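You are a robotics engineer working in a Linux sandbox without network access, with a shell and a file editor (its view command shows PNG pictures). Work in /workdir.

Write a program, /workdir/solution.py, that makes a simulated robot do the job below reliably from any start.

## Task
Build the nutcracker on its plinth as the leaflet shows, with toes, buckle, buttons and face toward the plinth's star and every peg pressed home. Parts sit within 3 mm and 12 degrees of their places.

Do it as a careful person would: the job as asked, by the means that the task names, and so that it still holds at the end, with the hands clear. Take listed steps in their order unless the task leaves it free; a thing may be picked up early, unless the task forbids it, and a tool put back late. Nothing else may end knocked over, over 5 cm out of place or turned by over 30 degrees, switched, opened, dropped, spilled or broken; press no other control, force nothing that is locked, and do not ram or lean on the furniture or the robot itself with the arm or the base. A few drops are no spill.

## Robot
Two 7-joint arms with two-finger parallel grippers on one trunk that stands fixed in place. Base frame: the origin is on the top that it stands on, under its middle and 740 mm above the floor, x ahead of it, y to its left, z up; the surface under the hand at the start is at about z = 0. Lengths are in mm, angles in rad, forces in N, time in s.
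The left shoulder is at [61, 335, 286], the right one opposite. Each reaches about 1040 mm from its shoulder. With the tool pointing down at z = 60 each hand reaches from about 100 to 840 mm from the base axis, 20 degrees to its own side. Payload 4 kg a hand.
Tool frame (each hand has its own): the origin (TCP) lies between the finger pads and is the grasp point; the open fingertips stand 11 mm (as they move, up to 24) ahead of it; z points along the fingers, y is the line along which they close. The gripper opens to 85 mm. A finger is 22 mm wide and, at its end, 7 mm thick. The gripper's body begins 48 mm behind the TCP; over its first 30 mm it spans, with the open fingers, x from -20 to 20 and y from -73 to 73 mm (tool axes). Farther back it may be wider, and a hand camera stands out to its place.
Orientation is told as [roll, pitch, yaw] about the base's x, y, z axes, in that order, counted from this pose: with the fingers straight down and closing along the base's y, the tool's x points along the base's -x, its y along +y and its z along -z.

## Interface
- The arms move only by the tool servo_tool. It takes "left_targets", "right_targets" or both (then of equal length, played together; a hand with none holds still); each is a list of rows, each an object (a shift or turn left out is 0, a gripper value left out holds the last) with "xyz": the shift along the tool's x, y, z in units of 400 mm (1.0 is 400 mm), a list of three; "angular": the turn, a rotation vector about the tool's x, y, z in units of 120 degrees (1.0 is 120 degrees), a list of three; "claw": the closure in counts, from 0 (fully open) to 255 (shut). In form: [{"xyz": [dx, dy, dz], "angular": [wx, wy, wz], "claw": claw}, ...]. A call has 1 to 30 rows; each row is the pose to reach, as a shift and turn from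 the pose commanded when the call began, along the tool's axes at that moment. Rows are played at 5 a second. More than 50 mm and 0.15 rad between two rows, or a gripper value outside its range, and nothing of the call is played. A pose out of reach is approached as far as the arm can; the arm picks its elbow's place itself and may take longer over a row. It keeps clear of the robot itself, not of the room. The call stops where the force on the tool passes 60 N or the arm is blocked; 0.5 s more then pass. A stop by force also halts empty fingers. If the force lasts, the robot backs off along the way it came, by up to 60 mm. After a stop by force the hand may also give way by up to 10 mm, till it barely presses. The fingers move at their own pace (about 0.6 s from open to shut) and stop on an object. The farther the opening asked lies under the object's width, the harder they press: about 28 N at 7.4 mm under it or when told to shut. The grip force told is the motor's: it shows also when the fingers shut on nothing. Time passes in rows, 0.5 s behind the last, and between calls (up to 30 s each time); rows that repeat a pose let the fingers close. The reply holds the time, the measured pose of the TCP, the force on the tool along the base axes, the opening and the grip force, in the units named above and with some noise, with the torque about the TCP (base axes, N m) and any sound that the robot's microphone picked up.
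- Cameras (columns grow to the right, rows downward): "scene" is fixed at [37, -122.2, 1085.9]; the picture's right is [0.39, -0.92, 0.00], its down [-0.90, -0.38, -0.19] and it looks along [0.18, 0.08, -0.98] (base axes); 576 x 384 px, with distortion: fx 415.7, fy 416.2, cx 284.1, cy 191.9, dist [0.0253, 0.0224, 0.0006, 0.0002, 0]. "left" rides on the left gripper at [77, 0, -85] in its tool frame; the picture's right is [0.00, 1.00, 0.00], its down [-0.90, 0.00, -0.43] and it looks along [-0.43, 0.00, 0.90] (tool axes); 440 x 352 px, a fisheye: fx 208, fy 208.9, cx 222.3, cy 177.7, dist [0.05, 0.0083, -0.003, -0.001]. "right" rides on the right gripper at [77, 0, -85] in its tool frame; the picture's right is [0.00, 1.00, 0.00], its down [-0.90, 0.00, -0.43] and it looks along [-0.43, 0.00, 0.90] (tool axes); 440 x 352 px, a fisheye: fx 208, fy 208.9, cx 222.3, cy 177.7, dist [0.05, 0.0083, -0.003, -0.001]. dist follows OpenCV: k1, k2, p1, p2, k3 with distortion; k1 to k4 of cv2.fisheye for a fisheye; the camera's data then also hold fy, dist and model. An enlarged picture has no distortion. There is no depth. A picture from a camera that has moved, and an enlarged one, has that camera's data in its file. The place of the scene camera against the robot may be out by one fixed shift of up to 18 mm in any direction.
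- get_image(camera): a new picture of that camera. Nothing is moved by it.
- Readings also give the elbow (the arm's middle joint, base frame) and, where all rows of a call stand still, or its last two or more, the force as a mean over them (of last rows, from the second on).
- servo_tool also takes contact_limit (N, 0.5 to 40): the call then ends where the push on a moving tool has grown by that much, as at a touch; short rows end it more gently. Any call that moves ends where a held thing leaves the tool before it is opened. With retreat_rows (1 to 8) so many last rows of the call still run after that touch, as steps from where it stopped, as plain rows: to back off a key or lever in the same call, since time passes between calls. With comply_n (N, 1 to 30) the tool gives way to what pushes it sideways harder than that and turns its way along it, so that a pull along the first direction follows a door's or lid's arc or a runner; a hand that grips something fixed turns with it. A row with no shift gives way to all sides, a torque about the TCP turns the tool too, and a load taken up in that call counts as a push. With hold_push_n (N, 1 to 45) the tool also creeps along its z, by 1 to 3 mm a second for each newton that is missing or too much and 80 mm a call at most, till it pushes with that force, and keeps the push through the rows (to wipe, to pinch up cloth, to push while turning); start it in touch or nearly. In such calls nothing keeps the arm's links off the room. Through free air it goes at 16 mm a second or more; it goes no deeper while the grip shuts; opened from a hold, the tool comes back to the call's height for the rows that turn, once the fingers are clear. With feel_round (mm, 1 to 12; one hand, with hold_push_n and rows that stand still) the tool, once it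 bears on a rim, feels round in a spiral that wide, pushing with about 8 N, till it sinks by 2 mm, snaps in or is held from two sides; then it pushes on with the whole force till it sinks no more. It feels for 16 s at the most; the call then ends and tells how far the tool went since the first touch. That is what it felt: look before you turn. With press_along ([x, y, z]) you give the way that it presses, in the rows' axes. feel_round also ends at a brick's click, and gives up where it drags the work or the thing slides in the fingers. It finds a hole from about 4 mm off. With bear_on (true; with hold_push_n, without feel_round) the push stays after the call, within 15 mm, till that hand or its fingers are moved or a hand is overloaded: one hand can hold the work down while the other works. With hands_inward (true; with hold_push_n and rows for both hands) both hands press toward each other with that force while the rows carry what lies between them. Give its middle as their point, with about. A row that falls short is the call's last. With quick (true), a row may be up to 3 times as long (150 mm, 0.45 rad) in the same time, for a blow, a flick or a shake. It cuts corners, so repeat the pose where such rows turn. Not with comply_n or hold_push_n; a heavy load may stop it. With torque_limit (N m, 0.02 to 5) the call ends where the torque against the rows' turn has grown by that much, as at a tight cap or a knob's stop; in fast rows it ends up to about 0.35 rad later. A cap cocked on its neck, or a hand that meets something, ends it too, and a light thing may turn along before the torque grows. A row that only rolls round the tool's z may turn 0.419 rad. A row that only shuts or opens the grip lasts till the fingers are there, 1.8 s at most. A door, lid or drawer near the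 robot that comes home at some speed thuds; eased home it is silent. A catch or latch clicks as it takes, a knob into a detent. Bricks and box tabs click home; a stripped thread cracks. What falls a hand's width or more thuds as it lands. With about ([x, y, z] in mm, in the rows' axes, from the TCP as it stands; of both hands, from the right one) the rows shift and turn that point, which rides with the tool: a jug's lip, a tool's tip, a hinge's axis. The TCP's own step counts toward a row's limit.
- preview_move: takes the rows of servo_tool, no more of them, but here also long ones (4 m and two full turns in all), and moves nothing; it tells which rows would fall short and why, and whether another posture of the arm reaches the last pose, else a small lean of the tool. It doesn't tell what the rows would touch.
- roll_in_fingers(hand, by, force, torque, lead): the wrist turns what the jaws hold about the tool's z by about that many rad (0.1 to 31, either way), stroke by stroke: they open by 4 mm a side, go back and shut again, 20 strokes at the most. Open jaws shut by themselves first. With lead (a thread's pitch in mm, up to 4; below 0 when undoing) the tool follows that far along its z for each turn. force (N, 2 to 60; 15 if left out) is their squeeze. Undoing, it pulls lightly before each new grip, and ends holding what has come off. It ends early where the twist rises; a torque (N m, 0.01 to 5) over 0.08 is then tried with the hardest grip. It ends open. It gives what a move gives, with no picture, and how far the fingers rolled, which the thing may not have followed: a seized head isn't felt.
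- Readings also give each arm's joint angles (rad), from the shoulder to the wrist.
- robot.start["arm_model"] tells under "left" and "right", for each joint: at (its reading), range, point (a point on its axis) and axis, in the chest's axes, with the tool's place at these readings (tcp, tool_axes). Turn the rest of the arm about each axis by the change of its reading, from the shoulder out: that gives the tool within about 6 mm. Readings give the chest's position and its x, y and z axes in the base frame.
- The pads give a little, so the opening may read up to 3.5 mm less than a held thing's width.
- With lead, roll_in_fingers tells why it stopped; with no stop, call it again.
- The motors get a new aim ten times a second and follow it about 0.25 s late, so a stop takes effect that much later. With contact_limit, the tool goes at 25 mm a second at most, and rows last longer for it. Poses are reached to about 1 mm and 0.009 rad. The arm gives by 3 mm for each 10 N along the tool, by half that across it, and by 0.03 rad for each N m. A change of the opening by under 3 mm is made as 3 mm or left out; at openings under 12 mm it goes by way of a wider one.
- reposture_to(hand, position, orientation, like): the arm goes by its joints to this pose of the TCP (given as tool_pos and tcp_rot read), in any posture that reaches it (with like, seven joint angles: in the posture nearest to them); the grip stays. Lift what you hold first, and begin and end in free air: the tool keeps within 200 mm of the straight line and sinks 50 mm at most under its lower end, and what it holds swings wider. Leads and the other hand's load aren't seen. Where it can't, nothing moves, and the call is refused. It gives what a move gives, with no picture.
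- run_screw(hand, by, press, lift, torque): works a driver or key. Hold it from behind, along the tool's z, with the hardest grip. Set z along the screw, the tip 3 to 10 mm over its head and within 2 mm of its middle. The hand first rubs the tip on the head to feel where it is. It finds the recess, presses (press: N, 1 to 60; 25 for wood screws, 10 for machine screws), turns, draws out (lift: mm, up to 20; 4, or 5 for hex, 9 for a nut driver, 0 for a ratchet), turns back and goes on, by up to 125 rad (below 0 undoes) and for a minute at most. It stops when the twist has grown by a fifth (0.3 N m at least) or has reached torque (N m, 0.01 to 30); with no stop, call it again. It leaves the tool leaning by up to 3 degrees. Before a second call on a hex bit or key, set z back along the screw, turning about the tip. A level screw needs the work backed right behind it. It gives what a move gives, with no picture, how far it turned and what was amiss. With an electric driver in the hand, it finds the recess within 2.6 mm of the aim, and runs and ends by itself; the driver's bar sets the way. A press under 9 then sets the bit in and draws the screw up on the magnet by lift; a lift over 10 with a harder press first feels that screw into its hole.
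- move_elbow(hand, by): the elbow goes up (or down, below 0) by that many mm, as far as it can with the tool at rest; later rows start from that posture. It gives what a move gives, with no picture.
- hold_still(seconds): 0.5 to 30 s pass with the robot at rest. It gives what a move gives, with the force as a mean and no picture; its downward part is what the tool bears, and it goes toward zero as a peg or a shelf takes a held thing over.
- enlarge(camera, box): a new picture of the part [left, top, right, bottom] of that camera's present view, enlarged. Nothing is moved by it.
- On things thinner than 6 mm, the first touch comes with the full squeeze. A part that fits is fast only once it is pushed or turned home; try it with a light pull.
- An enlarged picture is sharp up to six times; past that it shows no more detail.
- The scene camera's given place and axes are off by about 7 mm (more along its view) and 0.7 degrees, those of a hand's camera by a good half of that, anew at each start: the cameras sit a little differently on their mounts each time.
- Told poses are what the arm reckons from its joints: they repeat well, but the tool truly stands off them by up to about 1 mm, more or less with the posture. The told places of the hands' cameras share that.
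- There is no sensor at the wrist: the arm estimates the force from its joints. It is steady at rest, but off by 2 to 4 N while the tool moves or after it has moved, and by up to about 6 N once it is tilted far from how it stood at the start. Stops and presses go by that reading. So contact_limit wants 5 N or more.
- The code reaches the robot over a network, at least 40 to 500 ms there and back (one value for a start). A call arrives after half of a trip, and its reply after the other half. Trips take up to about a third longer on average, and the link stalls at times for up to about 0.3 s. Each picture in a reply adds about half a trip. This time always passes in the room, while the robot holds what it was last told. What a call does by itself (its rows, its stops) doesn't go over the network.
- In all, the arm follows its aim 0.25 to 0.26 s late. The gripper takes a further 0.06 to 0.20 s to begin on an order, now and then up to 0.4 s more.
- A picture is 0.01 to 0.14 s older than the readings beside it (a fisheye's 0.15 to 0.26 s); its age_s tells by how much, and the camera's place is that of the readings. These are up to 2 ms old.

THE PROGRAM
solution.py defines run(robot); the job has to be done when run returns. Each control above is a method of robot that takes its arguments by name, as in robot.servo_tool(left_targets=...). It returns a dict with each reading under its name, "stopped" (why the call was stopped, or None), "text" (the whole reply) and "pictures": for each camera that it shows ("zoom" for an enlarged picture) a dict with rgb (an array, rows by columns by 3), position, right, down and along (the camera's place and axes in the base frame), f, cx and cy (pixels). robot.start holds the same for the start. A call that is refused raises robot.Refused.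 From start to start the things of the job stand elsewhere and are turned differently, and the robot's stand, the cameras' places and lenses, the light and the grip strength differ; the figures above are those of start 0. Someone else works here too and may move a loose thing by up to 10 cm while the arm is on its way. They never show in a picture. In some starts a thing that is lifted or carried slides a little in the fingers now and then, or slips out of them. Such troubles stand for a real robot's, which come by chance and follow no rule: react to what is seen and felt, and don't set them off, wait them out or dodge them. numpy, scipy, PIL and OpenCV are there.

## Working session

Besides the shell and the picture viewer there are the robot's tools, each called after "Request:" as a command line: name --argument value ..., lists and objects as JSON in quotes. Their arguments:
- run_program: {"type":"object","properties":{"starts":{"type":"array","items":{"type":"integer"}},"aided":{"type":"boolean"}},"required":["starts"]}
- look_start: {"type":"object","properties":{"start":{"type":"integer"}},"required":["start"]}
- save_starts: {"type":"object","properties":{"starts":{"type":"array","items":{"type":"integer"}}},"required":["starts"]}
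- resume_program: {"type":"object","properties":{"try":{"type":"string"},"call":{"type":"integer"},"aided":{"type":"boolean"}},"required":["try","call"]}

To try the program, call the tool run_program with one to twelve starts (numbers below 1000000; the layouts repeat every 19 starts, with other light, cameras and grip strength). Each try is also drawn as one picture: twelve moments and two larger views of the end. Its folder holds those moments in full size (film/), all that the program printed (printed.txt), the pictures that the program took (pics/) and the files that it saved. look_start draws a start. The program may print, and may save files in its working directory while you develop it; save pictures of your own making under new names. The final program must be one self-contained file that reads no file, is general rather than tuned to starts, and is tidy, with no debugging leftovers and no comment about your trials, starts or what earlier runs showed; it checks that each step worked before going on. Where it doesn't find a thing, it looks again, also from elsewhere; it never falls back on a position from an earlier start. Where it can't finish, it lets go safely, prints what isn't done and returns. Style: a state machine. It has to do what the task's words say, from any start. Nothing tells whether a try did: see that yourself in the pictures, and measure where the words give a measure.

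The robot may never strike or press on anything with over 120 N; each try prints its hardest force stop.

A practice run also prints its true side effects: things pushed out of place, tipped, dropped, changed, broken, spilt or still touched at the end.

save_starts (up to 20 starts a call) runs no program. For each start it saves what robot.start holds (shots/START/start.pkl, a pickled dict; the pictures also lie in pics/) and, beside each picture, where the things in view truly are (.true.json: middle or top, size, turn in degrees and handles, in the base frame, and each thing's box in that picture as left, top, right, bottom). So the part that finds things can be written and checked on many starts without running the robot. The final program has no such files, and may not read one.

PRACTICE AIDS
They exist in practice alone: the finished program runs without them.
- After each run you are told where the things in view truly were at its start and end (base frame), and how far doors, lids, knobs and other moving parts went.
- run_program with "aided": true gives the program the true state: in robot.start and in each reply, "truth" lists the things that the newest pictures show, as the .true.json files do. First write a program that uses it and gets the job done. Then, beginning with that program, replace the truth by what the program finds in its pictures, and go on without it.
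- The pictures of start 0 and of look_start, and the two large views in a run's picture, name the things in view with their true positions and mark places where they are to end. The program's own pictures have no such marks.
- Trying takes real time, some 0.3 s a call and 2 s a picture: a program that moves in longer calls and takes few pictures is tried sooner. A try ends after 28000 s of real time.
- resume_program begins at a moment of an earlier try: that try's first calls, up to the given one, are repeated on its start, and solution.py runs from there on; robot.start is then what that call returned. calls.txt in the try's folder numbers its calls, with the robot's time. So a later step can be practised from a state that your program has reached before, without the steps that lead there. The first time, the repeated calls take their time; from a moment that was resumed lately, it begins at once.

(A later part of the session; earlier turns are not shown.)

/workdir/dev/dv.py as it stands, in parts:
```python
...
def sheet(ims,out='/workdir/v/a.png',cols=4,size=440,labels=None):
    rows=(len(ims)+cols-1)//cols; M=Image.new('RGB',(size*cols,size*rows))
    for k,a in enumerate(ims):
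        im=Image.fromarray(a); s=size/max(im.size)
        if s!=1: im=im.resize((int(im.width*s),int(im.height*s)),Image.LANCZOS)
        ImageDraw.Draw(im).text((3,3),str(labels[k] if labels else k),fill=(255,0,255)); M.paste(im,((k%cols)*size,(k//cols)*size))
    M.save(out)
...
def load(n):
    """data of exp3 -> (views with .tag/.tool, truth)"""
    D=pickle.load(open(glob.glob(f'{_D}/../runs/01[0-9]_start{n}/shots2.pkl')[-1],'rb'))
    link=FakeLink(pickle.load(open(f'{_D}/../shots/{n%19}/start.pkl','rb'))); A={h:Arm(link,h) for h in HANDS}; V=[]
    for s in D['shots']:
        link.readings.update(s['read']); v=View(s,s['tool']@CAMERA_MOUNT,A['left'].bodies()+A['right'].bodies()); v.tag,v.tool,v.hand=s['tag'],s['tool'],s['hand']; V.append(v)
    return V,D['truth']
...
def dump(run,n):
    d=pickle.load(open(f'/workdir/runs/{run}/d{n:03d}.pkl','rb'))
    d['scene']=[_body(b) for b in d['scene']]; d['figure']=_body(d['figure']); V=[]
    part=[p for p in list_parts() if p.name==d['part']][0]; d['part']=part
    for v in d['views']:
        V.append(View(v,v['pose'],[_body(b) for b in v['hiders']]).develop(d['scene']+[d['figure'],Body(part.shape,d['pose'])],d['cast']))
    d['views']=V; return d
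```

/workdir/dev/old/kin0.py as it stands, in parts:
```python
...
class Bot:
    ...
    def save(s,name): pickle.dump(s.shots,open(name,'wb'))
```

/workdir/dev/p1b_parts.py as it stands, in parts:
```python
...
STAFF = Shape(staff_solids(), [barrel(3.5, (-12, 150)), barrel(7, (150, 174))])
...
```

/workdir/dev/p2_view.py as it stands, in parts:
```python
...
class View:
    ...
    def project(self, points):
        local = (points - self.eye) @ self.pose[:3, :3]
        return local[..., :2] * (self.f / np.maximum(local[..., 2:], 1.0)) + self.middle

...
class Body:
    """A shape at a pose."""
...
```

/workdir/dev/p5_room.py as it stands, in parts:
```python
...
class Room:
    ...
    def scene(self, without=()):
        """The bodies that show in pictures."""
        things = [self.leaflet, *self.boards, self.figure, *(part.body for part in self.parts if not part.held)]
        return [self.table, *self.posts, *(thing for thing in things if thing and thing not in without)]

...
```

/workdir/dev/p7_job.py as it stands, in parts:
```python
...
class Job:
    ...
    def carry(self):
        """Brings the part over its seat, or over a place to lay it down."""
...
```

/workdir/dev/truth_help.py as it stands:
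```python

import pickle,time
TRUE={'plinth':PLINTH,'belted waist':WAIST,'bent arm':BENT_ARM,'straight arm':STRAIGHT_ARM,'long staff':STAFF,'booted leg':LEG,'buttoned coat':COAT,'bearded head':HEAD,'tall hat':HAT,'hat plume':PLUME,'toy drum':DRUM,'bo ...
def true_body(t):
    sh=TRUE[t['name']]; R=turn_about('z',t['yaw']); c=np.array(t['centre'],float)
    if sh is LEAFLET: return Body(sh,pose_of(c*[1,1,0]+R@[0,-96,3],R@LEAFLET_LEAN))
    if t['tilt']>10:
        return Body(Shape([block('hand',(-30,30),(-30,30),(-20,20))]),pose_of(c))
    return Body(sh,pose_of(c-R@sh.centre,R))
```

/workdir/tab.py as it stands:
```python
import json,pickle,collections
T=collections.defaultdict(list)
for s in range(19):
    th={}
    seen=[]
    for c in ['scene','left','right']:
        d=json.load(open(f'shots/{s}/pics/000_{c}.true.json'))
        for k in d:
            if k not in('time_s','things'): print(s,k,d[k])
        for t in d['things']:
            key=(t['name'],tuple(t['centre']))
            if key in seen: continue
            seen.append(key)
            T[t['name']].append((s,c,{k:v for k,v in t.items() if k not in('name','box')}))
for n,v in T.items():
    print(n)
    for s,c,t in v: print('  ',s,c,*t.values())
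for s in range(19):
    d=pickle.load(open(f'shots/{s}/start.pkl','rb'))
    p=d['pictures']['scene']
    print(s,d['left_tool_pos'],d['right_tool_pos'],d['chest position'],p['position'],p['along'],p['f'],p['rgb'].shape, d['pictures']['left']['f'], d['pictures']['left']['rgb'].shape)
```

```bash
cd /workdir/dev; cat hooks.py lg.sh mo.py dv.py build.sh t_plan.py
```

```text
# ======== dev hooks
import time,pickle,traceback,os
np.set_printoptions(precision=1,suppress=True,linewidth=200)
_L=open('log.txt','w'); _S=dict(n=0,calls=0,job=None,t0=time.time()); _DUMP=[]
def log(*a): print(*a,file=_L,flush=True)
def _overlay(view,bodies,others=[]):
    im=view.rgb.copy()
    for b,c in zip(bodies,[(0,255,255),(255,0,255),(255,255,0)]*9):
        P=visible_edges(view,b,[o for o in bodies if o is not b]+others,2.0)[0]
        for u in view.project(carry(b.pose,P)): cv2.circle(im,(int(u[0]*16),int(u[1]*16)),9,c,-1,cv2.LINE_AA,4)
    return im
def _save(tag,views,bodies,others=[]):
    _S['n']+=1; name=f"o{_S['n']:03d}_{tag}.jpg".replace(' ','_')
    cv2.imwrite(name,np.hstack([_overlay(v,bodies,others) for v in views])[...,::-1],[1,88]); return name[:4]
def _wrap(cls,name,after=None,before=None):
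    f=getattr(cls,name)
    def g(*a,**k):
        if before: before(*a,**k)
        r=f(*a,**k)
        if after: after(r,*a,**k)
        return r
    g.__name__=name; setattr(cls,name,g)
_call=Link.call
def call(self,control,**k):
    _S['calls']+=1
    try: r=_call(self,control,**k)
    except Setback as e:
        _S['calls']-=1; log('   REFUSED',e,np.round(self.readings.get(k.get('hand','left')+'_joint angles'),2).tolist(),np.round(k.get('like',0),2).tolist(),np.round(k.get('position',0)).tolist()); raise
    h=k.get('hand') or k.get('camera') or ('left' if 'left_targets' in k else 'right')
    for t in r.get('truth') or []: _S[t['name']]=t
    if control=='servo_tool':
        rows=k[h+'_targets']
        if r['stopped'] or r.get('heard') or 'claw' in rows[0] or k.get('contact_limit',9)!=9:
            j=_S['job']; a=[a for a in j.arms if a.hand==h][0]; off=''
            if a.load and j.spot is not None and 'claw' not in rows[0]: off=j.offset(a.pose@a.grip)[0]
            log(f"    #{_S['calls']} {h[0]} lim={k.get('contact_limit')} claw={rows[0].get('claw')} w={r[h+'_grip_width']} F={np.array(r[h+'_force'])} off={off} {str(r['stopped'] or '')[:70]} {r.get('heard') or ''}")
    elif r.get('stopped') or r.get('heard'): log(f"    #{_S['calls']} {control} {r.get('stopped')} {r.get('heard')}")
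    return r
Link.call=call
for _n in 'survey choose locate pick inspect carry lay_down align insert verify press recover finish'.split():
    def _b(job,*a,_n=_n): _S['job']=job; log(f"{_n.upper()} {job.part.name if job.part else ''} #{_S['calls']} t={job.link.readings['t']:.0f} real={time.time()-_S['t0']:.0f}",*a)
    _wrap(Job,_n,before=_b)
def _d(b): return f"{b.centre} tilt {degrees_between(b.pose[:3,2],UP):.0f}"
_wrap(Room,'find_parts',lambda r,room,views,parts:[log('  ',room.extent.ravel(),'figure',room.figure.pose[:3,3],[b.centre for b in room.boards]),log('  ','; '.join(f"{p.name} {_d(p.body) if p.body else None}" for p in parts)),[_save('survey',views[k:k+4],room.scene()[4:],room.scene()[:4]) for k in range(0,len(views),4)]])
_wrap(Job,'calibrate',lambda r,job,arm:log('   mount',(inverse(CAMERA_MOUNT)@arm.mount)[:3,3],job.room.figure.pose[:3,3]))
def _dump(tag,room,part,views,**k):
    if DUMP:
        B=lambda b:(b.shape.bulks,[(s.corners,s.paint) for s in b.shape.solids],b.pose) if b.shape not in _NAMED else (_NAMED[b.shape],b.pose)
        pickle.dump(dict(tag=tag,part=part.name,views=[dict(rgb=v.rgb,f=v.f,cx=v.middle[0],cy=v.middle[1],pose=v.pose,hiders=[B(b) for b in v.hiders]) for v in views],cast=room.usual_cast,
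          scene=[B(b) for b in room.scene([room.figure,part.body])],figure=B(room.figure),**k),open(f"d{_S['n']+1:03d}.pkl",'wb'))
_NAMED={v:k for k,v in globals().items() if isinstance(v,Shape)}
_judge=judge
def judge(*a,**k):
    t=_judge(*a,**k); _S.setdefault('trials',[]).append(t); return t
def _tr():
    T=_S.pop('trials',[]); b=max(T,key=lambda t:t.score) if T else None
    return f"first {T[0].share:.2f}/{T[0].quality:.1f}"+(f" best[{[t is b for t in T].index(True)}] {b.share:.2f}/{b.quality:.1f}" if len(T)>1 else '') if T else ''
_wrap(Room,'pin_down',lambda r,room,part,views,*a:log('   pin',_save('pin_'+part.name,views,[part.body],room.scene([part.body])),r and round(r,0),_d(part.body),_tr()),before=lambda room,part,views,*a:[_S.pop('trials',0),_dump('pin',room,part,views,pose=part.body.pose)])
_follow=Room.follow
def follow(room,part,pose,views,scene):
    _S.pop('trials',0)
    if not _S.get('ing'): _dump('follow',room,part,views,pose=pose)
    r=_follow(room,part,pose,views,scene); c=pose_of(part.shape.centre)
    _S['fol']=f"{_tr()} moved {np.array(gap_between(r@c,pose@c)) if r is not None else None}"
    if not _S.get('ing'): log('   follow',_save('follow_'+part.name,views,[Body(part.shape,pose if r is None else r)],scene),_S['fol'])
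    return r
Room.follow=follow
_gauge=Room.gauge
def gauge(room,part,pose,views):
    _S['ing']=True; r=None; f0=room.figure.pose; _dump('gauge',room,part,views,pose=pose); _S['fol']=''
    try: r=_gauge(room,part,pose,views); return r
    finally:
        _S['ing']=False; o=_S['job'].offset(r) if r is not None else None
        log('   gauge',_save('gauge_'+part.name,views,[Body(part.shape,pose if r is None else r),room.figure],room.scene([room.figure,part.body])),o and f'off {o[0]} {o[1]:.1f}',f'fig {(room.figure.pose-f0)[:3,3]}',_S['fol'])
Room.gauge=gauge
def _pl(p,*a):
    g=p.grasp; log(f"   plan {p.arm.hand[0]} c={p.cost:.1f} g={g['cost']:.1f} w={g['width']:.0f}+{p.spare} as={g['aside']:.0f} at={g['tool'][:3,3]} lean {degrees_between(p.pick.inner[:3,2],-UP) if p.pick else -1:.0f}/{degrees_between(p.place.inner[:3,2],-UP):.0f} {p.goal.seat or p.goal.pose[:3,3]}")
_wrap(Planner,'plan',_pl)
class _P(pickle.Pickler):
    def persistent_id(s,o): return _NAMED.get(o) if isinstance(o,Shape) else 'robot' if o is _S['job'].link.robot else 'none' if isinstance(o,View) else None
def _keep(job,*a):
    _S['job']=job; job.link.readings.pop('pictures',None)
    try: _P(open(f"state{_S['calls']}.pkl",'wb')).dump({k:v for k,v in job.__dict__.items() if k!='survey'})
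    except Exception as e: log('nokeep',e)
_wrap(Job,'choose',before=_keep)
def _resume(robot):
    class U(pickle.Unpickler):
        def persistent_load(s,i): return robot if i=='robot' else None if i=='none' else globals()[i]
        def find_class(s,m,n): return globals()[n] if n in globals() and m==__name__ else super().find_class(m,n)
    job=Job.__new__(Job); job.__dict__=U(open(RESUME,'rb')).load(); _S['calls']=int(RESUME.split('state')[-1][:-4]); job.views=[]
    first=[job.choose]; job.survey=lambda: first.pop()() if first else Job.survey(job)
    return job
import sys
try: sys.modules[__name__]
except KeyError:
    import types; sys.modules[__name__]=types.ModuleType(__name__); sys.modules[__name__].__dict__.update(globals())
def run(robot):
    job=_resume(robot) if RESUME else Job(robot)
    try: job.run()
    except Exception: log(traceback.format_exc()); print(traceback.format_exc()[-900:])
    log('END t',job.link.readings['t'],'real',round(time.time()-_S['t0']),'calls',_S['calls'],'cpu',round(time.process_time()),'rss',__import__('resource').getrusage(0).ru_maxrss//1024,os.getcwd(),os.cpu_count(),os.path.exists('/workdir/runs'))
DUMP=True
RESUME=None
#!/bin/sh
# lg.sh run [from-pattern] : condensed log
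grep -v -e nokeep -e '^CHOOSE' -e 'lim=None claw' /workdir/runs/$1/log.txt | sed -e 's/stopped in row.*as mu[ch ]*/STOP /; s/claw=None //; s/ real=[0-9]*//' | cut -c1-${W:-170} | sed -n "/${2:-.}/,\$p"
import sys,glob
from PIL import Image
W=1760; run=sys.argv[1]
ims=[Image.open(glob.glob(f'/workdir/runs/{run}/o{int(n):03d}*')[0]) for n in sys.argv[2:]]; x=y=0; M=Image.new('RGB',(W,440*8))
for im in ims:
    if x+im.width>W: x=0;y+=440
    M.paste(im,(x,y)); x+=im.width
M.crop((0,0,W if y else x,y+440)).save('/workdir/v/a.png')
import pickle,time,os,glob,sys
_D=os.path.dirname(os.path.abspath(__file__))
for _f in sorted(glob.glob(_D+'/p[0-9]*.py'))+[_D+'/truth_help.py']: exec(compile(open(_f).read(),_f,'exec'))
from PIL import Image,ImageDraw
np.set_printoptions(precision=2,suppress=True,linewidth=170)
def overlay(view,bodies,scale=1,others=[]):
    im=cv2.resize(view.rgb,None,fx=scale,fy=scale,interpolation=cv2.INTER_CUBIC)
    for b in bodies:
        P=visible_edges(view,b,[o for o in bodies if o is not b]+others,1.0)[0]
        for u in (view.project(carry(b.pose,P))+.5)*scale-.5: cv2.circle(im,(int(u[0]*16),int(u[1]*16)),10,(0,255,255),-1,cv2.LINE_AA,4)
    return im
def sheet(ims,out='/workdir/v/a.png',cols=4,size=440,labels=None):
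    rows=(len(ims)+cols-1)//cols; M=Image.new('RGB',(size*cols,size*rows))
    for k,a in enumerate(ims):
        im=Image.fromarray(a); s=size/max(im.size)
        if s!=1: im=im.resize((int(im.width*s),int(im.height*s)),Image.LANCZOS)
        ImageDraw.Draw(im).text((3,3),str(labels[k] if labels else k),fill=(255,0,255)); M.paste(im,((k%cols)*size,(k//cols)*size))
    M.save(out)
class FakeLink:
    def __init__(s,start): s.robot=type('R',(),dict(start=start))(); s.readings=dict(start)
def load(n):
    """data of exp3 -> (views with .tag/.tool, truth)"""
    D=pickle.load(open(glob.glob(f'{_D}/../runs/01[0-9]_start{n}/shots2.pkl')[-1],'rb'))
    link=FakeLink(pickle.load(open(f'{_D}/../shots/{n%19}/start.pkl','rb'))); A={h:Arm(link,h) for h in HANDS}; V=[]
    for s in D['shots']:
        link.readings.update(s['read']); v=View(s,s['tool']@CAMERA_MOUNT,A['left'].bodies()+A['right'].bodies()); v.tag,v.tool,v.hand=s['tag'],s['tool'],s['hand']; V.append(v)
    return V,D['truth']
def arms_of(n):
    link=FakeLink(pickle.load(open(f'{_D}/../shots/{n%19}/start.pkl','rb'))); A=[Arm(link,h) for h in HANDS]; A[0].other,A[1].other=A[1],A[0]; return A
def err(body,T):
    ts=[t for t in T if TRUE[t['name']] is body.shape]; t=min(ts,key=lambda t:np.linalg.norm(body.centre-t['centre']))
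    R=body.pose[:3,:3]; yaw=np.degrees(np.arctan2(R[1,0],R[0,0]))
    return f"d={body.centre-t['centre']} tilt {np.degrees(np.arccos(R[2,2])):.0f}/{t['tilt']} yaw {yaw:.0f}/{t['yaw']:.0f}"
def _body(b):
    if isinstance(b[0],str): return Body(globals()[b[0]],b[1])
    return Body(Shape([Solid(c,PAINTS[p]) for c,p in b[1]],b[0]),b[2])
def dump(run,n):
    d=pickle.load(open(f'/workdir/runs/{run}/d{n:03d}.pkl','rb'))
    d['scene']=[_body(b) for b in d['scene']]; d['figure']=_body(d['figure']); V=[]
    part=[p for p in list_parts() if p.name==d['part']][0]; d['part']=part
    for v in d['views']:
        V.append(View(v,v['pose'],[_body(b) for b in v['hiders']]).develop(d['scene']+[d['figure'],Body(part.shape,d['pose'])],d['cast']))
    d['views']=V; return d
#!/bin/sh
cd /workdir/dev; cat $(ls p[0-9]*.py | LC_ALL=C sort) > ../solution.py; [ "$1" = final ] || cat hooks.py >> ../solution.py; python3 -m pyflakes ../solution.py 2>/dev/null; python3 -c "compile(open('../solution.py').read(),'s','exec')"; wc -l ../solution.py
exec(open('dv.py').read())
_,mounts=pickle.load(open('lab0.pkl','rb'))
for n in map(int,sys.argv[1:]):
    V,T=load(n); S=[v for v in V if v.tag=='survey']; A=arms_of(n); room=Room(A); t=time.time()
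    room.usual_cast=colour_cast(np.concatenate([v.bare_tones([slab('table',(80,420),(-480,480),(-30,0))]) for v in S]),np.zeros(3))
    for v in V: v.pose=v.tool@mounts[n,v.hand]
    for v in S: v.develop(room.scene(),room.usual_cast)
    room.measure_table(S); room.find_figure(S); room.find_furniture(S)
    L=true_body([t for t in T if 'leaflet' in t['name']][0]); print(n,'leaflet',(room.leaflet.pose-L.pose)[:3,3],gap_between(room.leaflet.pose,L.pose)[1])
    used=[]
    for p in room.parts:
        ts=[t for t in T if TRUE[t['name']] is p.shape and t not in used][0]; used.append(ts); X=np.array(ts['centre'])
        vs=[v.develop(room.scene(),room.usual_cast) for v in V if v.tag==ts['name'] and np.linalg.norm(v.project(X)-220)<40]
        t=time.time(); p.note=(room.pin_down(p,vs,X+[5,5,0],50),time.time()-t)
    for a in A:
        a.floor=LOOSE_HEIGHT; s=np.sign(a.chain.shoulder[1]); w,az,el=ways_up([180,150,210],[80,70]); a.parked=a.vantage(room.obstacles(),[],np.array([330,s*400,0]),w,520,0*el)
    P=Planner(room); pickle.dump([(b.pose) for b in room.scene()],open(f'/tmp/room{n}.pkl','wb'))
    if os.environ.get('DBG'): exec(open(os.environ['DBG']).read()); continue
    for p in room.parts:
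        t=time.time()
        try: pl=P.plan(p,A)
        except Setback as e: print(p.name,e); room.fix(p,p.seats[0]); continue
        g=pl.grasp; print(f"{p.name:12s} {p.body.centre.round()} t{degrees_between(p.body.pose[:3,2],UP):.0f} {pl.arm.hand[0]} c={pl.cost:.1f} g={g['cost']:.1f} w={g['width']:.0f}+{pl.spare:.0f} at={g['tool'][:3,3].round()} lean {degrees_between(pl.pick.inner[:3,2],-UP):.0f}/{degrees_between(pl.place.inner[:3,2],-UP):.0f} {pl.pick.cost:.1f}/{pl.place.cost:.1f} {'seat' if pl.goal.seat else pl.goal.pose[:3,3].round()} {time.time()-t:.1f}s")
        room.fix(p,pl.goal.seat or p.seats[0])
```

```bash
cd /workdir/dev; W=150 ./lg.sh 013_start1 | head -90; ls ../runs/013_start1 | grep -v '^[od][0-9]'
```

```text
SURVEY  #0 t=0
   [ -50.  745. -655.  615.] figure [385.7 -27.3  -0. ] [array([ 374.3, -315.9,   36.5]), array([374.2, 252.5,   7.5])]
   first leg [193.4 407.   15.7] tilt 95; second leg [309.8 288.7  45.6] tilt 1; drum [ 315.1 -307.1   20.4] tilt 2; waist [395.  265.3  30.3] tilt 8;
   mount [ 2.9 -0.6 -5.8] [387.  -29.2  -0.4]
   mount [-2.3 -3.6 -4.4] [387.2 -29.2  -0.4]
LOCATE first leg #83 t=166
   pin o004 2096.0 [195.  405.1   9.6] tilt 89 first 0.79/2.6 best[2] 0.79/2.6
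PICK first leg #92 t=184
   plan r c=7.5 g=2.5 w=21+13.0 as=0 at=[17.7  2.8 56.1] lean 44/45 (13, 12, 24)
   follow o005 first 0.75/2.7 moved [1.  0.5]
INSPECT first leg #104 t=210
   follow o006 first 0.86/1.9 moved [0.5 2.4]
CARRY first leg #106 t=211
   plan r c=0.8 g=0.0 w=22+None as=0 at=[18.2  2.5 56.4] lean -1/45 (-13, 12, 24)
ALIGN first leg #114 t=233
   gauge o007 off [ 0.1  0.4 81.8] 1.5 fig [-0.4  0.1  0.2] first 0.68/0.8 best[2] 0.69/0.8 moved [0.3 1.2]
   gauge o008 off [-0.8 -0.6 22.7] 0.4 fig [-0.2 -0.2 -0.2] first 0.77/1.1 moved [0.5 0.3]
INSERT first leg #122 t=239
    #124 r lim=7 w=20.8 F=[-1.8 -1.3 -1. ] off=[-0.2  0.1  6.9] STOP 
    #125 r lim=18 w=20.5 F=[-1.7 -2.9 -4.3] off=[-0.7  0.3  2.5] STOP 
   gauge o009 off [-0.2 -0.1  3.8] 1.2 fig [-0.2 -0.3  0. ] first 0.72/0.7 moved [1.2 1.3]
VERIFY first leg #133 t=252
   gauge o010 off [-0.1 -0.   3.9] 1.5 fig [-0.1 -0.1 -0. ] first 0.76/1.7 moved [0.4 0.3]
PRESS first leg #136 t=253
    #141 r lim=24 w=0.0 F=[0.4 0.1 1.2] off= STOP 
VERIFY first leg #143 t=267
   gauge o011 off [-0.4  0.5  2.5] 3.2 fig [0.1 0.  0. ] first 0.63/1.2 best[2] 0.64/1.1 moved [3.7 3.2]
PRESS first leg #146 t=268
    #152 r lim=33 w=0.0 F=[ 0.4 -1.9  2.9] off= STOP 
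VERIFY first leg #154 t=285
   gauge o012 off [-0.3  0.4  2.4] 5.3 fig [ 0.2  0.1 -0.1] first 0.68/1.6 best[1] 0.69/1.6 moved [4.1 5. ]
PRESS first leg #163 t=304
    #167 r lim=40 w=0.0 F=[-0.5 -0.4  2. ] off= STOP 
VERIFY first leg #169 t=314
   gauge o013 off [-0.4  0.4  2.4] 6.0 fig [0.2 0.  0. ] first 0.68/1.6 best[0] 0.68/1.6 moved [4.1 5.6]
PRESS first leg #172 t=315
RECOVER first leg #172 t=315 it does not go home
LOCATE first leg #172 t=315
   pin o014 1488.0 [394.5 -14.1  57.4] tilt 4 first 0.66/1.5 best[0] 0.66/1.5
PICK first leg #178 t=324
   plan r c=1.0 g=0.5 w=22+13.0 as=0 at=[ 0.   0.  49.5] lean 4/0 (13, 12, 24)
   follow o015 first 0.61/1.1 best[0] 0.61/1.1 moved [0.4 2.6]
INSPECT first leg #187 t=344
   follow o016 first 0.57/0.7 best[0] 0.57/0.7 moved [1.1 0.8]
CARRY first leg #189 t=345
   plan r c=0.2 g=0.0 w=23+None as=0 at=[-0.4 -0.2 49.4] lean -1/0 (13, 12, 24)
ALIGN first leg #194 t=358
   gauge o017 None fig [0. 0. 0.] 
RECOVER first leg #198 t=360 the figure is not where it was
SURVEY first leg #198 t=360
   [ -50.  745. -655.  615.] figure [422.9 -66.1   0. ] [array([ 374.3, -315.9,   36.5]), array([374.2, 252.5,   7.5])]
   second leg [310.1 284.8  45.6] tilt 1; drum [ 315.3 -309.4   22.6] tilt 1; waist [394.4 262.9  28. ] tilt 4; coat [426.2 181.3  35.5] tilt 0; strai
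INSPECT first leg #240 t=422
   follow o021 first 0.57/1.5 best[0] 0.57/1.5 moved [0.2 2.1]
CARRY first leg #241 t=422
   plan r c=0.3 g=0.0 w=23+None as=0 at=[-0.7  0.3 49.4] lean -1/3 (13, 12, 24)
ALIGN first leg #246 t=455
   gauge o022 None fig [0. 0. 0.] 
RECOVER first leg #248 t=456 the figure is not where it was
SURVEY first leg #248 t=456
   [ -50.  745. -655.  615.] figure [ 155.9 -582.4    0. ] [array([ 374.3, -315.9,   36.5]), array([374.2, 252.5,   7.5])]
   second leg [309.2 285.5  45.5] tilt 0; drum [614.6 256.9  16.3] tilt 31; waist [ 366.6 -309.3   40.4] tilt 19; coat [424.  181.6  34.2] tilt 0; str
INSPECT first leg #290 t=523
   follow o026 first 0.23/0.8 best[2] 0.61/1.1 moved [ 4.1 33.6]
CARRY first leg #291 t=523
RECOVER first leg #291 t=523 no grasp suits
INSPECT first leg #291 t=523
   follow o027 first 0.57/1.1 best[2] 0.61/1.1 moved [0.1 0.1]
CARRY first leg #292 t=523
RECOVER first leg #292 t=523 no grasp suits
INSPECT first leg #292 t=523
   follow o028 first 0.60/1.1 best[0] 0.60/1.1 moved [0.2 0.1]
CARRY first leg #293 t=523
RECOVER first leg #293 t=523 no grasp suits
INSPECT first leg #293 t=523
   follow o029 first 0.59/1.1 best[1] 0.61/1.1 moved [0.2 0.2]
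CARRY first leg #294 t=523
RECOVER first leg #294 t=523 no grasp suits
INSPECT first leg #294 t=523
   follow o030 first 0.59/1.1 best[2] 0.59/1.1 moved [0.  0.1]
CARRY first leg #295 t=523
RECOVER first leg #295 t=523 no grasp suits
INSPECT first leg #295 t=523
   follow o031 first 0.57/1.1 best[1] 0.58/1.1 moved [0.  0.1]
CARRY first leg #296 t=523
RECOVER first leg #296 t=523 no grasp suits
INSPECT first leg #296 t=523
   follow o032 first 0.58/1.0 best[1] 0.60/1.1 moved [0.1 0. ]
CARRY first leg #297 t=523
RECOVER first leg #297 t=523 no grasp suits
calls.txt
film
film.png
log.txt
pics
printed.txt
solution.py
state172.pkl
state240.pkl
state290.pkl
state291.pkl
state292.pkl
state293.pkl
state294.pkl
state295.pkl
state296.pkl
state297.pkl
state298.pkl
state83.pkl
```

```bash
cd /workdir/dev; grep -h -e 'lim=7' -e 'lim=18' -e 'lim=24' -e 'lim=33' -e 'lim=40' -e '^INSERT' ../runs/013_start3/log.txt ../runs/013_start5/log.txt | sed -e 's/stopped in row.*as mu[ch ]*/STOP /; s/claw=None //; s/ real=[0-9]*//' | cut -c1-130
```

```text
INSERT first leg #111 t=207
    #113 l lim=7 w=21.7 F=[ 3.1  1.8 -2.7] off=[0.1 0.  4.1] STOP 
    #114 l lim=18 w=21.7 F=[-0.7  4.1 13. ] off=[-0.1  0.2 -0.1]  snap
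INSERT second leg #153 t=270
    #155 l lim=7 w=21.7 F=[2.  0.9 0.6] off=[0.2 0.1 5.1] STOP 
    #156 l lim=18 w=21.7 F=[-0.6  4.  15.5] off=[ 0.   0.2 -0.4]  snap
INSERT drum #201 t=365
    #203 r lim=7 w=29.4 F=[ 1.9  3.3 -4.5] off=[0.4 0.  2.9] STOP 
    #204 r lim=18 w=29.4 F=[-1.1  1.7 14.9] off=[ 0.6  0.4 -0.3]  snap
INSERT waist #248 t=446
    #250 l lim=7 w=38.1 F=[0.9 2.8 3.7] off=[-0.2  0.2  0.2]  
    #268 l lim=24 w=0.0 F=[1.2 1.4 2.3] off= STOP 
INSERT coat #308 t=547
    #310 l lim=7 w=59.2 F=[-0.2 -1.2 -0.5] off=[-0.2  0.4  5.2] STOP 
    #311 l lim=18 w=58.3 F=[-1.   1.3 12.9] off=[ 0.5  2.7 -0.3]  snap
INSERT straight arm #366 t=645
    #368 r lim=7 w=17.7 F=[-1.4  0.1  4.3] off=[-0.5  0.3 -0.4]  
    #383 r lim=24 w=0.0 F=[-0.9 -1.6  1.2] off= STOP 
INSERT bent arm #425 t=737
    #427 r lim=7 w=17.7 F=[-1.4  2.1  3.4] off=[-0.8  0.3 -0.2]  
    #442 r lim=24 w=0.0 F=[-0.8 -0.2  1.3] off= STOP 
INSERT head #494 t=854
    #496 r lim=7 w=33.5 F=[1.1 0.9 0.3] off=[ 0.1 -0.4  4.5] STOP 
    #497 r lim=18 w=33.5 F=[ 0.1 -1.3 17.3] off=[-0.3 -1.  -0.1]  snap
INSERT hat #543 t=940
    #545 l lim=7 w=39.1 F=[-0.1 -0.8 -2.4] off=[0.6 0.3 2.7] STOP 
    #546 l lim=18 w=39.1 F=[-0.9  0.2 12.7] off=[ 0.1  0.7 -0.5]  snap
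INSERT plume #589 t=1015
    #591 r lim=7 w=14.9 F=[ 4.4 -2.1 -0.6] off=[-0.6 -0.5  3.1] STOP 
    #592 r lim=18 w=14.9 F=[ 3.1 -2.4 17.2] off=[-0.1 -1.3 -0.6]  snap
    #1004 r lim=7 w=6.8 F=[-0.5 -0.1  0.7] off=[ 163.5 -155.1  -21.1] STOP 
INSERT first leg #123 t=263
    #125 l lim=7 w=21.6 F=[ 0.2  0.2 -0.3] off=[-0.1  0.   5.9] STOP 
    #126 l lim=18 w=21.6 F=[-1.1  0.6 -4. ] off=[-0.9  0.4  1.8] STOP 
    #143 l lim=24 w=0.0 F=[0.9 1.4 1.1] off= STOP snap
INSERT second leg #179 t=356
    #181 l lim=7 w=21.6 F=[ 1.2  2.3 -6.2] off=[0.2 0.4 6. ] STOP 
    #182 l lim=18 w=21.6 F=[ 0.   0.1 -3.9] off=[0.1 0.5 3.6] STOP 
    #197 l lim=24 w=0.0 F=[-0.9 -0.2  1.5] off= STOP snap
INSERT drum #242 t=460
    #244 r lim=7 w=29.6 F=[-0.2  1.5 -1.8] off=[-0.2 -0.2  1.6] STOP 
    #245 r lim=18 w=29.6 F=[-2.9 -0.5 10.9] off=[ 0.1 -0.2 -0.5]  snap
INSERT waist #292 t=554
    #294 l lim=7 w=55.6 F=[0.5 2.  5.4] off=[0.2 0.1 0.2]  
    #312 l lim=24 w=0.0 F=[-0.7 -0.7  1.4] off= STOP 
INSERT coat #355 t=664
    #357 l lim=7 w=40.0 F=[-0.8  0.5 -3.3] off=[-0.2 -0.4  6.9] STOP 
    #358 l lim=18 w=40.0 F=[-0.3  0.7 -2.5] off=[ 0.  -0.4  4. ] STOP 
    #373 l lim=24 w=0.0 F=[0.7 0.7 0.9] off= STOP snap
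```

```bash
cd /workdir/dev; W=140 ./lg.sh 013_start0 'LOCATE staff' | head -42; echo; W=140 ./lg.sh 013_start3 'LOCATE staff' | head -48; grep -i staff ../runs/013_start3/pics/000_scene.true.json 2>/dev/null | head -3
```

```text
LOCATE staff #1045 t=1637
   pin o132 inf [ 443.3 -412.8   97. ] tilt 0 first 0.78/2.0 best[3] 0.80/2.0
PICK staff #1053 t=1653
   plan r c=5.9 g=1.4 w=7+13.0 as=0 at=[ -9.7  -5.6 133.5] lean 30/30 (-41, -15, 24)
   follow o133 first 0.58/1.4 best[3] 0.57/1.5 moved [1.  0.4]
INSPECT staff #1065 t=1679
   follow o134 first 0.42/0.9 best[0] 0.42/0.9 moved [1.5 0.4]
CARRY staff #1067 t=1680
RECOVER staff #1067 t=1680 no grasp suits
INSPECT staff #1067 t=1680
   follow o135 first 0.46/0.9 best[0] 0.46/0.9 moved [0.5 0.3]
CARRY staff #1068 t=1680
RECOVER staff #1068 t=1680 no grasp suits
INSPECT staff #1068 t=1680
   follow o136 first 0.45/0.9 best[0] 0.45/0.9 moved [0.6 0.4]
CARRY staff #1069 t=1680
RECOVER staff #1069 t=1680 no grasp suits
INSPECT staff #1069 t=1680
   follow o137 first 0.43/0.9 best[0] 0.43/0.9 moved [0.5 0.2]
CARRY staff #1070 t=1680
RECOVER staff #1070 t=1680 no grasp suits
INSPECT staff #1070 t=1680
   follow o138 first 0.47/0.7 best[3] 0.48/0.8 moved None
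CARRY staff #1071 t=1680
RECOVER staff #1071 t=1680 no grasp suits
INSPECT staff #1071 t=1680
   follow o139 first 0.47/0.6 best[1] 0.34/1.1 moved None
CARRY staff #1072 t=1680
RECOVER staff #1072 t=1680 no grasp suits
INSPECT staff #1072 t=1680
   follow o140 first 0.46/0.7 best[1] 0.33/1.1 moved None
CARRY staff #1073 t=1680
RECOVER staff #1073 t=1680 no grasp suits
INSPECT staff #1073 t=1680
   follow o141 first 0.45/0.7 best[2] 0.50/0.9 moved [3.5 2.5]
CARRY staff #1074 t=1680
RECOVER staff #1074 t=1680 no grasp suits
INSPECT staff #1074 t=1680
   follow o142 first 0.48/0.9 best[0] 0.48/0.9 moved [0.3 0.2]
CARRY staff #1075 t=1680
RECOVER staff #1075 t=1680 no grasp suits
INSPECT staff #1075 t=1680

LOCATE staff #599 t=1032
   pin o073 inf [ 452.7 -409.1   96.8] tilt 3 first 0.78/1.5 best[2] 0.78/1.5
PICK staff #608 t=1053
   plan r c=4.1 g=1.3 w=7+13.0 as=0 at=[  9.7   5.6 133.5] lean 27/30 (-41, -15, 24)
   follow o074 first 0.77/1.7 moved [5.8 2.1]
RECOVER staff #615 t=1067 it has moved
LOCATE staff #616 t=1068
   pin o075 None [ 395.7 -385.9   88.5] tilt 139 
RECOVER staff #623 t=1079 it is not where it was seen
SURVEY staff #623 t=1079
   [ -50.  765. -655.  615.] figure [400.  -68.   -0.1] [array([ 381.4, -313.3,   36.5]), array([373.8, 249.3,   8.1])]
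   staff None
LOCATE staff #668 t=1156
RECOVER staff #668 t=1156 it was not found
SURVEY staff #668 t=1156
   [ -50.  765. -655.  615.] figure [400.5 -69.1  -0.1] [array([ 381.4, -313.3,   36.5]), array([373.8, 249.3,   8.1])]
   staff [ 656.  -257.4   85.4] tilt 159
LOCATE staff #710 t=1222
RECOVER staff #713 t=1227 it is not where it was seen
SURVEY staff #713 t=1227
   [ -50.  765. -655.  615.] figure [400.7 -68.7  -0.2] [array([ 381.4, -313.3,   36.5]), array([373.8, 249.3,   8.1])]
   staff None
LOCATE staff #751 t=1277
RECOVER staff #751 t=1277 it was not found
SURVEY staff #751 t=1277
   [ -50.  765. -655.  615.] figure [400.4 -68.9  -0. ] [array([ 381.4, -313.3,   36.5]), array([373.8, 249.3,   8.1])]
   staff None
LOCATE staff #793 t=1340
RECOVER staff #793 t=1340 it was not found
SURVEY staff #793 t=1340
   [ -50.  765. -655.  615.] figure [399.9 -69.3  -0.1] [array([ 381.4, -313.3,   36.5]), array([373.8, 249.3,   8.1])]
   staff None
LOCATE staff #834 t=1398
RECOVER staff #834 t=1398 it was not found
SURVEY staff #834 t=1398
   [ -50.  765. -655.  615.] figure [400.3 -68.9  -0.2] [array([ 381.4, -313.3,   36.5]), array([373.8, 249.3,   8.1])]
   staff None
LOCATE staff #878 t=1466
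RECOVER staff #878 t=1466 it was not found
SURVEY staff #878 t=1466
   [ -50.  765. -655.  615.] figure [400.1 -69.2   0.1] [array([ 381.4, -313.3,   36.5]), array([373.8, 249.3,   8.1])]
   staff [ 579.9 -615.5   91.1] tilt 180
LOCATE staff #922 t=1549
RECOVER staff #925 t=1555 it is not where it was seen
SURVEY staff #925 t=1555
   [ -50.  765. -655.  615.] figure [399.9 -68.5  -0.2] [array([ 381.4, -313.3,   36.5]), array([373.8, 249.3,   8.1])]
   staff [ 448.6 -405.1   96. ] tilt 0
LOCATE staff #969 t=1623
```

```bash
cd /workdir/dev; python3 mo.py 013_start3 73 74 75; cp ../v/a.png ../v/b.png; python3 mo.py 013_start0 132 133 134; python3 -c "
from PIL import Image
a=Image.open('/workdir/v/b.png');b=Image.open('/workdir/v/a.png');M=Image.new('RGB',(1760,a.height+b.height));M.paste(a,(0,0));M.paste(b,(0,a.height));M.save('/workdir/v/a.png');print(M.size)"; python3 ../tab.py 2>/dev/null | grep -i staff | head -20
```

```text
(1760, 1320)
```

View /workdir/v/a.png

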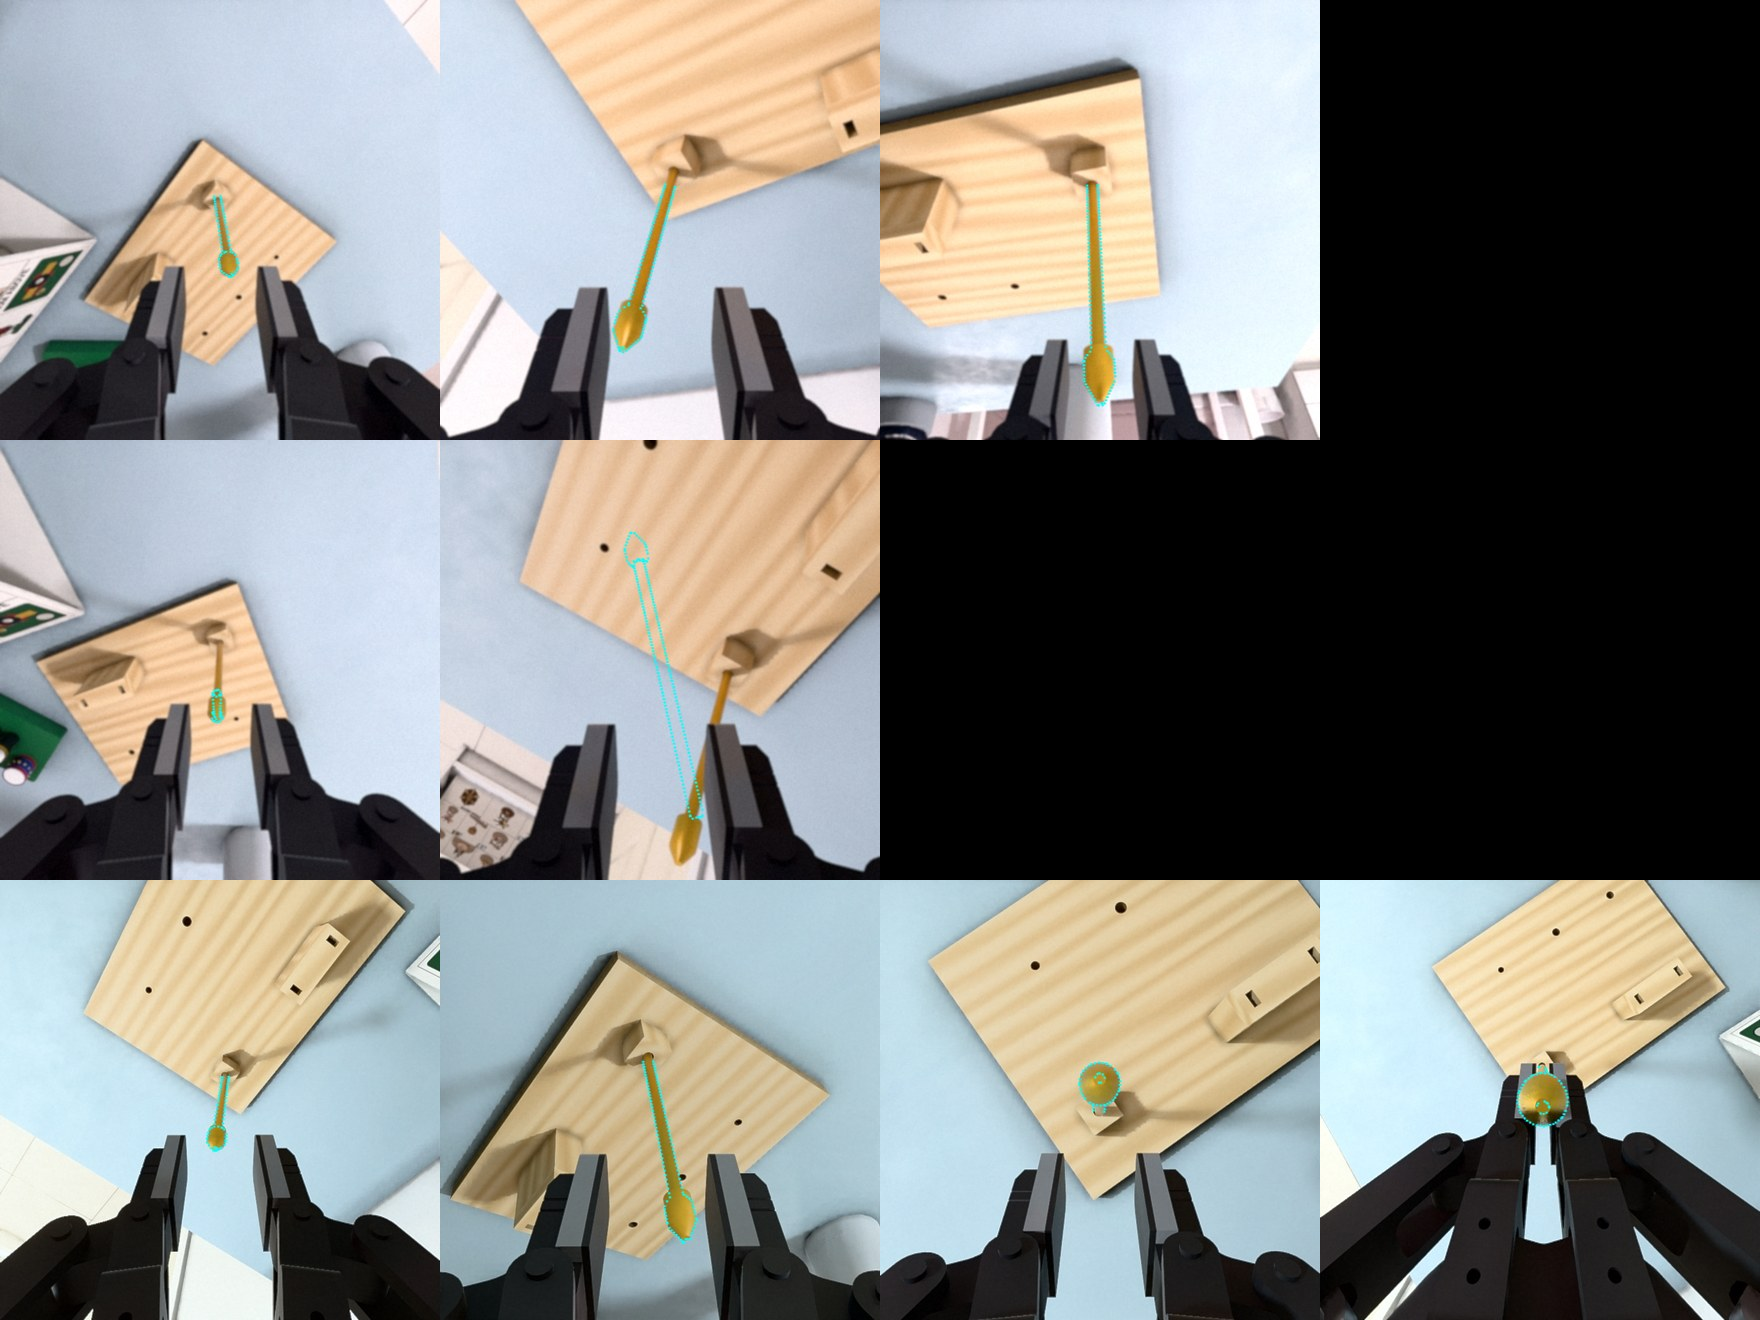

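```bash
cd /workdir/dev; python3 - <<'E'
import json,glob
for f in sorted(glob.glob('/workdir/shots/*/pics/*scene.true.json'))[:3]:
    d=json.load(open(f)); T=d if isinstance(d,list) else d.get('things',d)
    for t in T:
        if f.endswith('/0/pics/000_scene.true.json') or 'staff' in t['name']: print({k:v for k,v in t.items() if k!='box'})
E
grep -n 'gauge_staff\|gauge o' ../runs/013_start0/log.txt | tail -12 | cut -c1-150; ls ../runs/013_start0 | grep gauge_staff
```

```text
{'name': 'plinth', 'centre': [317.0, -23.0, 12.0], 'size': [140.0, 100.0, 24.0], 'yaw': -45.0, 'tilt': 0, 'foot_top_z': [0.0, 24.0]}
{'name': 'belted waist', 'centre': [345.0, 176.0, 28.0], 'size': [62.0, 42.0, 26.0], 'yaw': -42.0, 'tilt': 0, 'foot_top_z': [15.0, 41.0]}
{'name': 'bent arm', 'centre': [419.0, -242.0, 54.0], 'size': [34.0, 45.0, 49.0], 'yaw': -87.0, 'tilt': 2, 'foot_top_z': [29.0, 79.0]}
{'name': 'straight arm', 'centre': [437.0, -308.0, 49.0], 'size': [34.0, 18.0, 60.0], 'yaw': -87.0, 'tilt': 1, 'foot_top_z': [19.0, 79.0]}
{'name': 'long staff', 'centre': [443.0, -414.0, 96.0], 'size': [14.0, 14.0, 186.0], 'yaw': -87.0, 'tilt': 0, 'foot_top_z': [3.0, 189.0]}
{'name': 'booted leg', 'centre': [190.0, 388.0, 10.0], 'size': [22.0, 33.0, 82.0], 'yaw': 97.0, 'tilt': 89, 'foot_top_z': [-3.0, 24.0]}
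{'name': 'booted leg', 'centre': [306.0, 267.0, 46.0], 'size': [22.0, 33.0, 82.0], 'yaw': -95.0, 'tilt': 0, 'foot_top_z': [5.0, 87.0]}
{'name': 'buttoned coat', 'centre': [413.0, 154.0, 34.0], 'size': [62.0, 40.0, 58.0], 'yaw': -95.0, 'tilt': 0, 'foot_top_z': [5.0, 63.0]}
{'name': 'bearded head', 'centre': [469.0, 414.0, 17.0], 'size': [34.0, 34.0, 50.0], 'yaw': 161.0, 'tilt': 90, 'foot_top_z': [0.0, 34.0]}
{'name': 'tall hat', 'centre': [154.0, -192.0, 20.0], 'size': [40.0, 40.0, 52.0], 'yaw': -118.0, 'tilt': 89, 'foot_top_z': [-4.0, 44.0]}
{'name': 'hat plume', 'centre': [215.0, -328.0, 8.0], 'size': [15.0, 15.0, 36.0], 'yaw': -118.0, 'tilt': 90, 'foot_top_z': [0.0, 15.0]}
{'name': 'toy drum', 'centre': [317.0, -316.0, 23.0], 'size': [30.0, 30.0, 36.0], 'yaw': -87.0, 'tilt': 0, 'foot_top_z': [5.0, 41.0]}
{'name': 'nutcracker leaflet', 'centre': [621.0, -4.0, 133.0], 'size': [420.0, 193.0, 265.0], 'yaw': -90.0, 'tilt': 0, 'foot_top_z': [0.0, 265.0]}
{'name': 'body board', 'centre': [369.0, 227.0, 8.0], 'size': [270.0, 220.0, 15.0], 'yaw': -95.0, 'tilt': 0, 'foot_top_z': [0.0, 15.0]}
{'name': 'head board', 'centre': [378.0, -323.0, 37.0], 'size': [270.0, 220.0, 73.0], 'yaw': -87.0, 'tilt': 0, 'foot_top_z': [0.0, 73.0]}
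{'name': 'long staff', 'centre': [435.0, -415.0, 96.0], 'size': [14.0, 14.0, 186.0], 'yaw': -90.0, 'tilt': 0, 'foot_top_z': [3.0, 189.0]}
{'name': 'long staff', 'centre': [435.0, -415.0, 96.0], 'size': [14.0, 14.0, 186.0], 'yaw': -90.0, 'tilt': 0, 'foot_top_z': [3.0, 189.0]}
490:   gauge o130 off [ 0.3 -0.7 22.2] 0.5 fig [-0.  -0.   0.2] first 0.76/0.2 moved [0.7 0.5]
495:   gauge o131 off [-0.1  0.1  0.2] 1.4 fig [ 0.5 -0.5 -0. ] first 0.84/1.8 moved [0.5 1.3]
564:   gauge o144 off [ -5.6   0.6 175.7] 2.4 fig [-0.2  0.2 -0.6] first 0.56/0.7 best[1] 0.58/0.7 moved [3.6 2. ]
565:   gauge o145 off [ -1.9   2.  127.4] 1.1 fig [-0.3 -0.1 -0.1] first 0.70/0.6 moved [1.5 1. ]
566:   gauge o146 off [ -1.3   1.6 127.7] 0.9 fig [0.2 0.  0.2] first 0.70/0.6 best[0] 0.70/0.6 moved [1.3 0.9]
567:   gauge o147 off [ -0.2   0.1 128.4] 0.1 fig [ 0.1  0.  -0.1] first 0.68/0.6 best[0] 0.68/0.6 moved [0.2 0.1]
568:   gauge o148 off [ 0.1 -0.9 21.5] 0.3 fig [-0.1 -0.4  0.4] first 0.74/1.1 moved [0.4 0.2]
580:   gauge o150 off [ -2.4   1.  172.9] 1.0 fig [-0.1  0.5 -0.2] first 0.60/0.6 best[0] 0.60/0.6 moved [1.3 0.7]
581:   gauge o151 off [  0.3  -0.8 128.1] 0.4 fig [ 0.1 -0.2 -0. ] first 0.70/0.5 moved [0.5 0.3]
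582:   gauge o152 off [-0.7 -0.1 22.3] 0.6 fig [-0.2 -0.1  0.3] first 0.73/1.2 moved [0.6 0.4]
586:   gauge o153 off [-2.2  2.8  2.6] 1.6 fig [ 0.1 -0.2  0.1] first 0.76/0.9 moved [1.8 1.1]
589:   gauge o154 off [-3.5  4.5  1.9] 2.0 fig [ 0.3  0.2 -0.1] first 0.77/1.3 moved [1.7 0.7]
o144_gauge_staff.jpg
o145_gauge_staff.jpg
o146_gauge_staff.jpg
o147_gauge_staff.jpg
o148_gauge_staff.jpg
o150_gauge_staff.jpg
o151_gauge_staff.jpg
o152_gauge_staff.jpg
o153_gauge_staff.jpg
o154_gauge_staff.jpg
```

```bash
cd /workdir/dev; W=150 ./lg.sh 013_start0 'gauge o148' | head -24; python3 - <<'E'
exec(open('dv.py').read())
ims=[]
for n in (148,152,153,154):
    d=dump('013_start0',n); v=d['views'][-1]; b=Body(STAFF,d['pose'])
    ims.append(v.rgb)
    u=v.project(carry(b.pose,[0,0,160])).astype(int); x,y=np.clip(u-40,0,360)
    ims.append(cv2.resize(v.rgb[y:y+80,x:x+80],(440,440),interpolation=cv2.INTER_CUBIC))
sheet(ims)
E
```

```text
   gauge o148 off [ 0.1 -0.9 21.5] 0.3 fig [-0.1 -0.4  0.4] first 0.74/1.1 moved [0.4 0.2]
INSERT staff #1100 t=1720
    #1102 r lim=7 w=6.8 F=[-0.3 -0.9  2. ] off=[-0.5 -0.4 13.8] STOP 
    #1103 r lim=7 w=6.8 F=[ 0.4 -0.2  2.4] off=[-0.7 -1.  13.8] STOP 
RECOVER staff #1103 t=1724 the peg missed its hole
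INSPECT staff #1110 t=1732
   follow o149 first 0.40/1.0 best[1] 0.43/1.1 moved [0.7 0.2]
CARRY staff #1112 t=1733
   plan r c=3.4 g=0.0 w=8+None as=0 at=[ -9.5  -5.4 133.4] lean -1/30 (-41, -15, 24)
ALIGN staff #1114 t=1735
   gauge o150 off [ -2.4   1.  172.9] 1.0 fig [-0.1  0.5 -0.2] first 0.60/0.6 best[0] 0.60/0.6 moved [1.3 0.7]
   gauge o151 off [  0.3  -0.8 128.1] 0.4 fig [ 0.1 -0.2 -0. ] first 0.70/0.5 moved [0.5 0.3]
   gauge o152 off [-0.7 -0.1 22.3] 0.6 fig [-0.2 -0.1  0.3] first 0.73/1.2 moved [0.6 0.4]
INSERT staff #1127 t=1749
    #1129 r lim=7 w=6.8 F=[-1.4 -1.   9.5] off=[-0.3  0.6  1.5]  
    #1130 r lim=18 w=6.8 F=[-1.9 -1.7 24.2] off=[0.5 0.  1.6]  
   gauge o153 off [-2.2  2.8  2.6] 1.6 fig [ 0.1 -0.2  0.1] first 0.76/0.9 moved [1.8 1.1]
VERIFY staff #1138 t=1762
   gauge o154 off [-3.5  4.5  1.9] 2.0 fig [ 0.3  0.2 -0.1] first 0.77/1.3 moved [1.7 0.7]
RECOVER staff #1141 t=1763 it does not stand in its seat
LOCATE staff #1141 t=1763
   pin o155 inf [332.3 -45.7 106.6] tilt 0 first 0.80/1.5
PICK staff #1153 t=1789
   plan r c=2.4 g=2.2 w=14+13.0 as=0 at=[ -3.    0.  171.7] lean 0/0 (-41, -15, 24)
```

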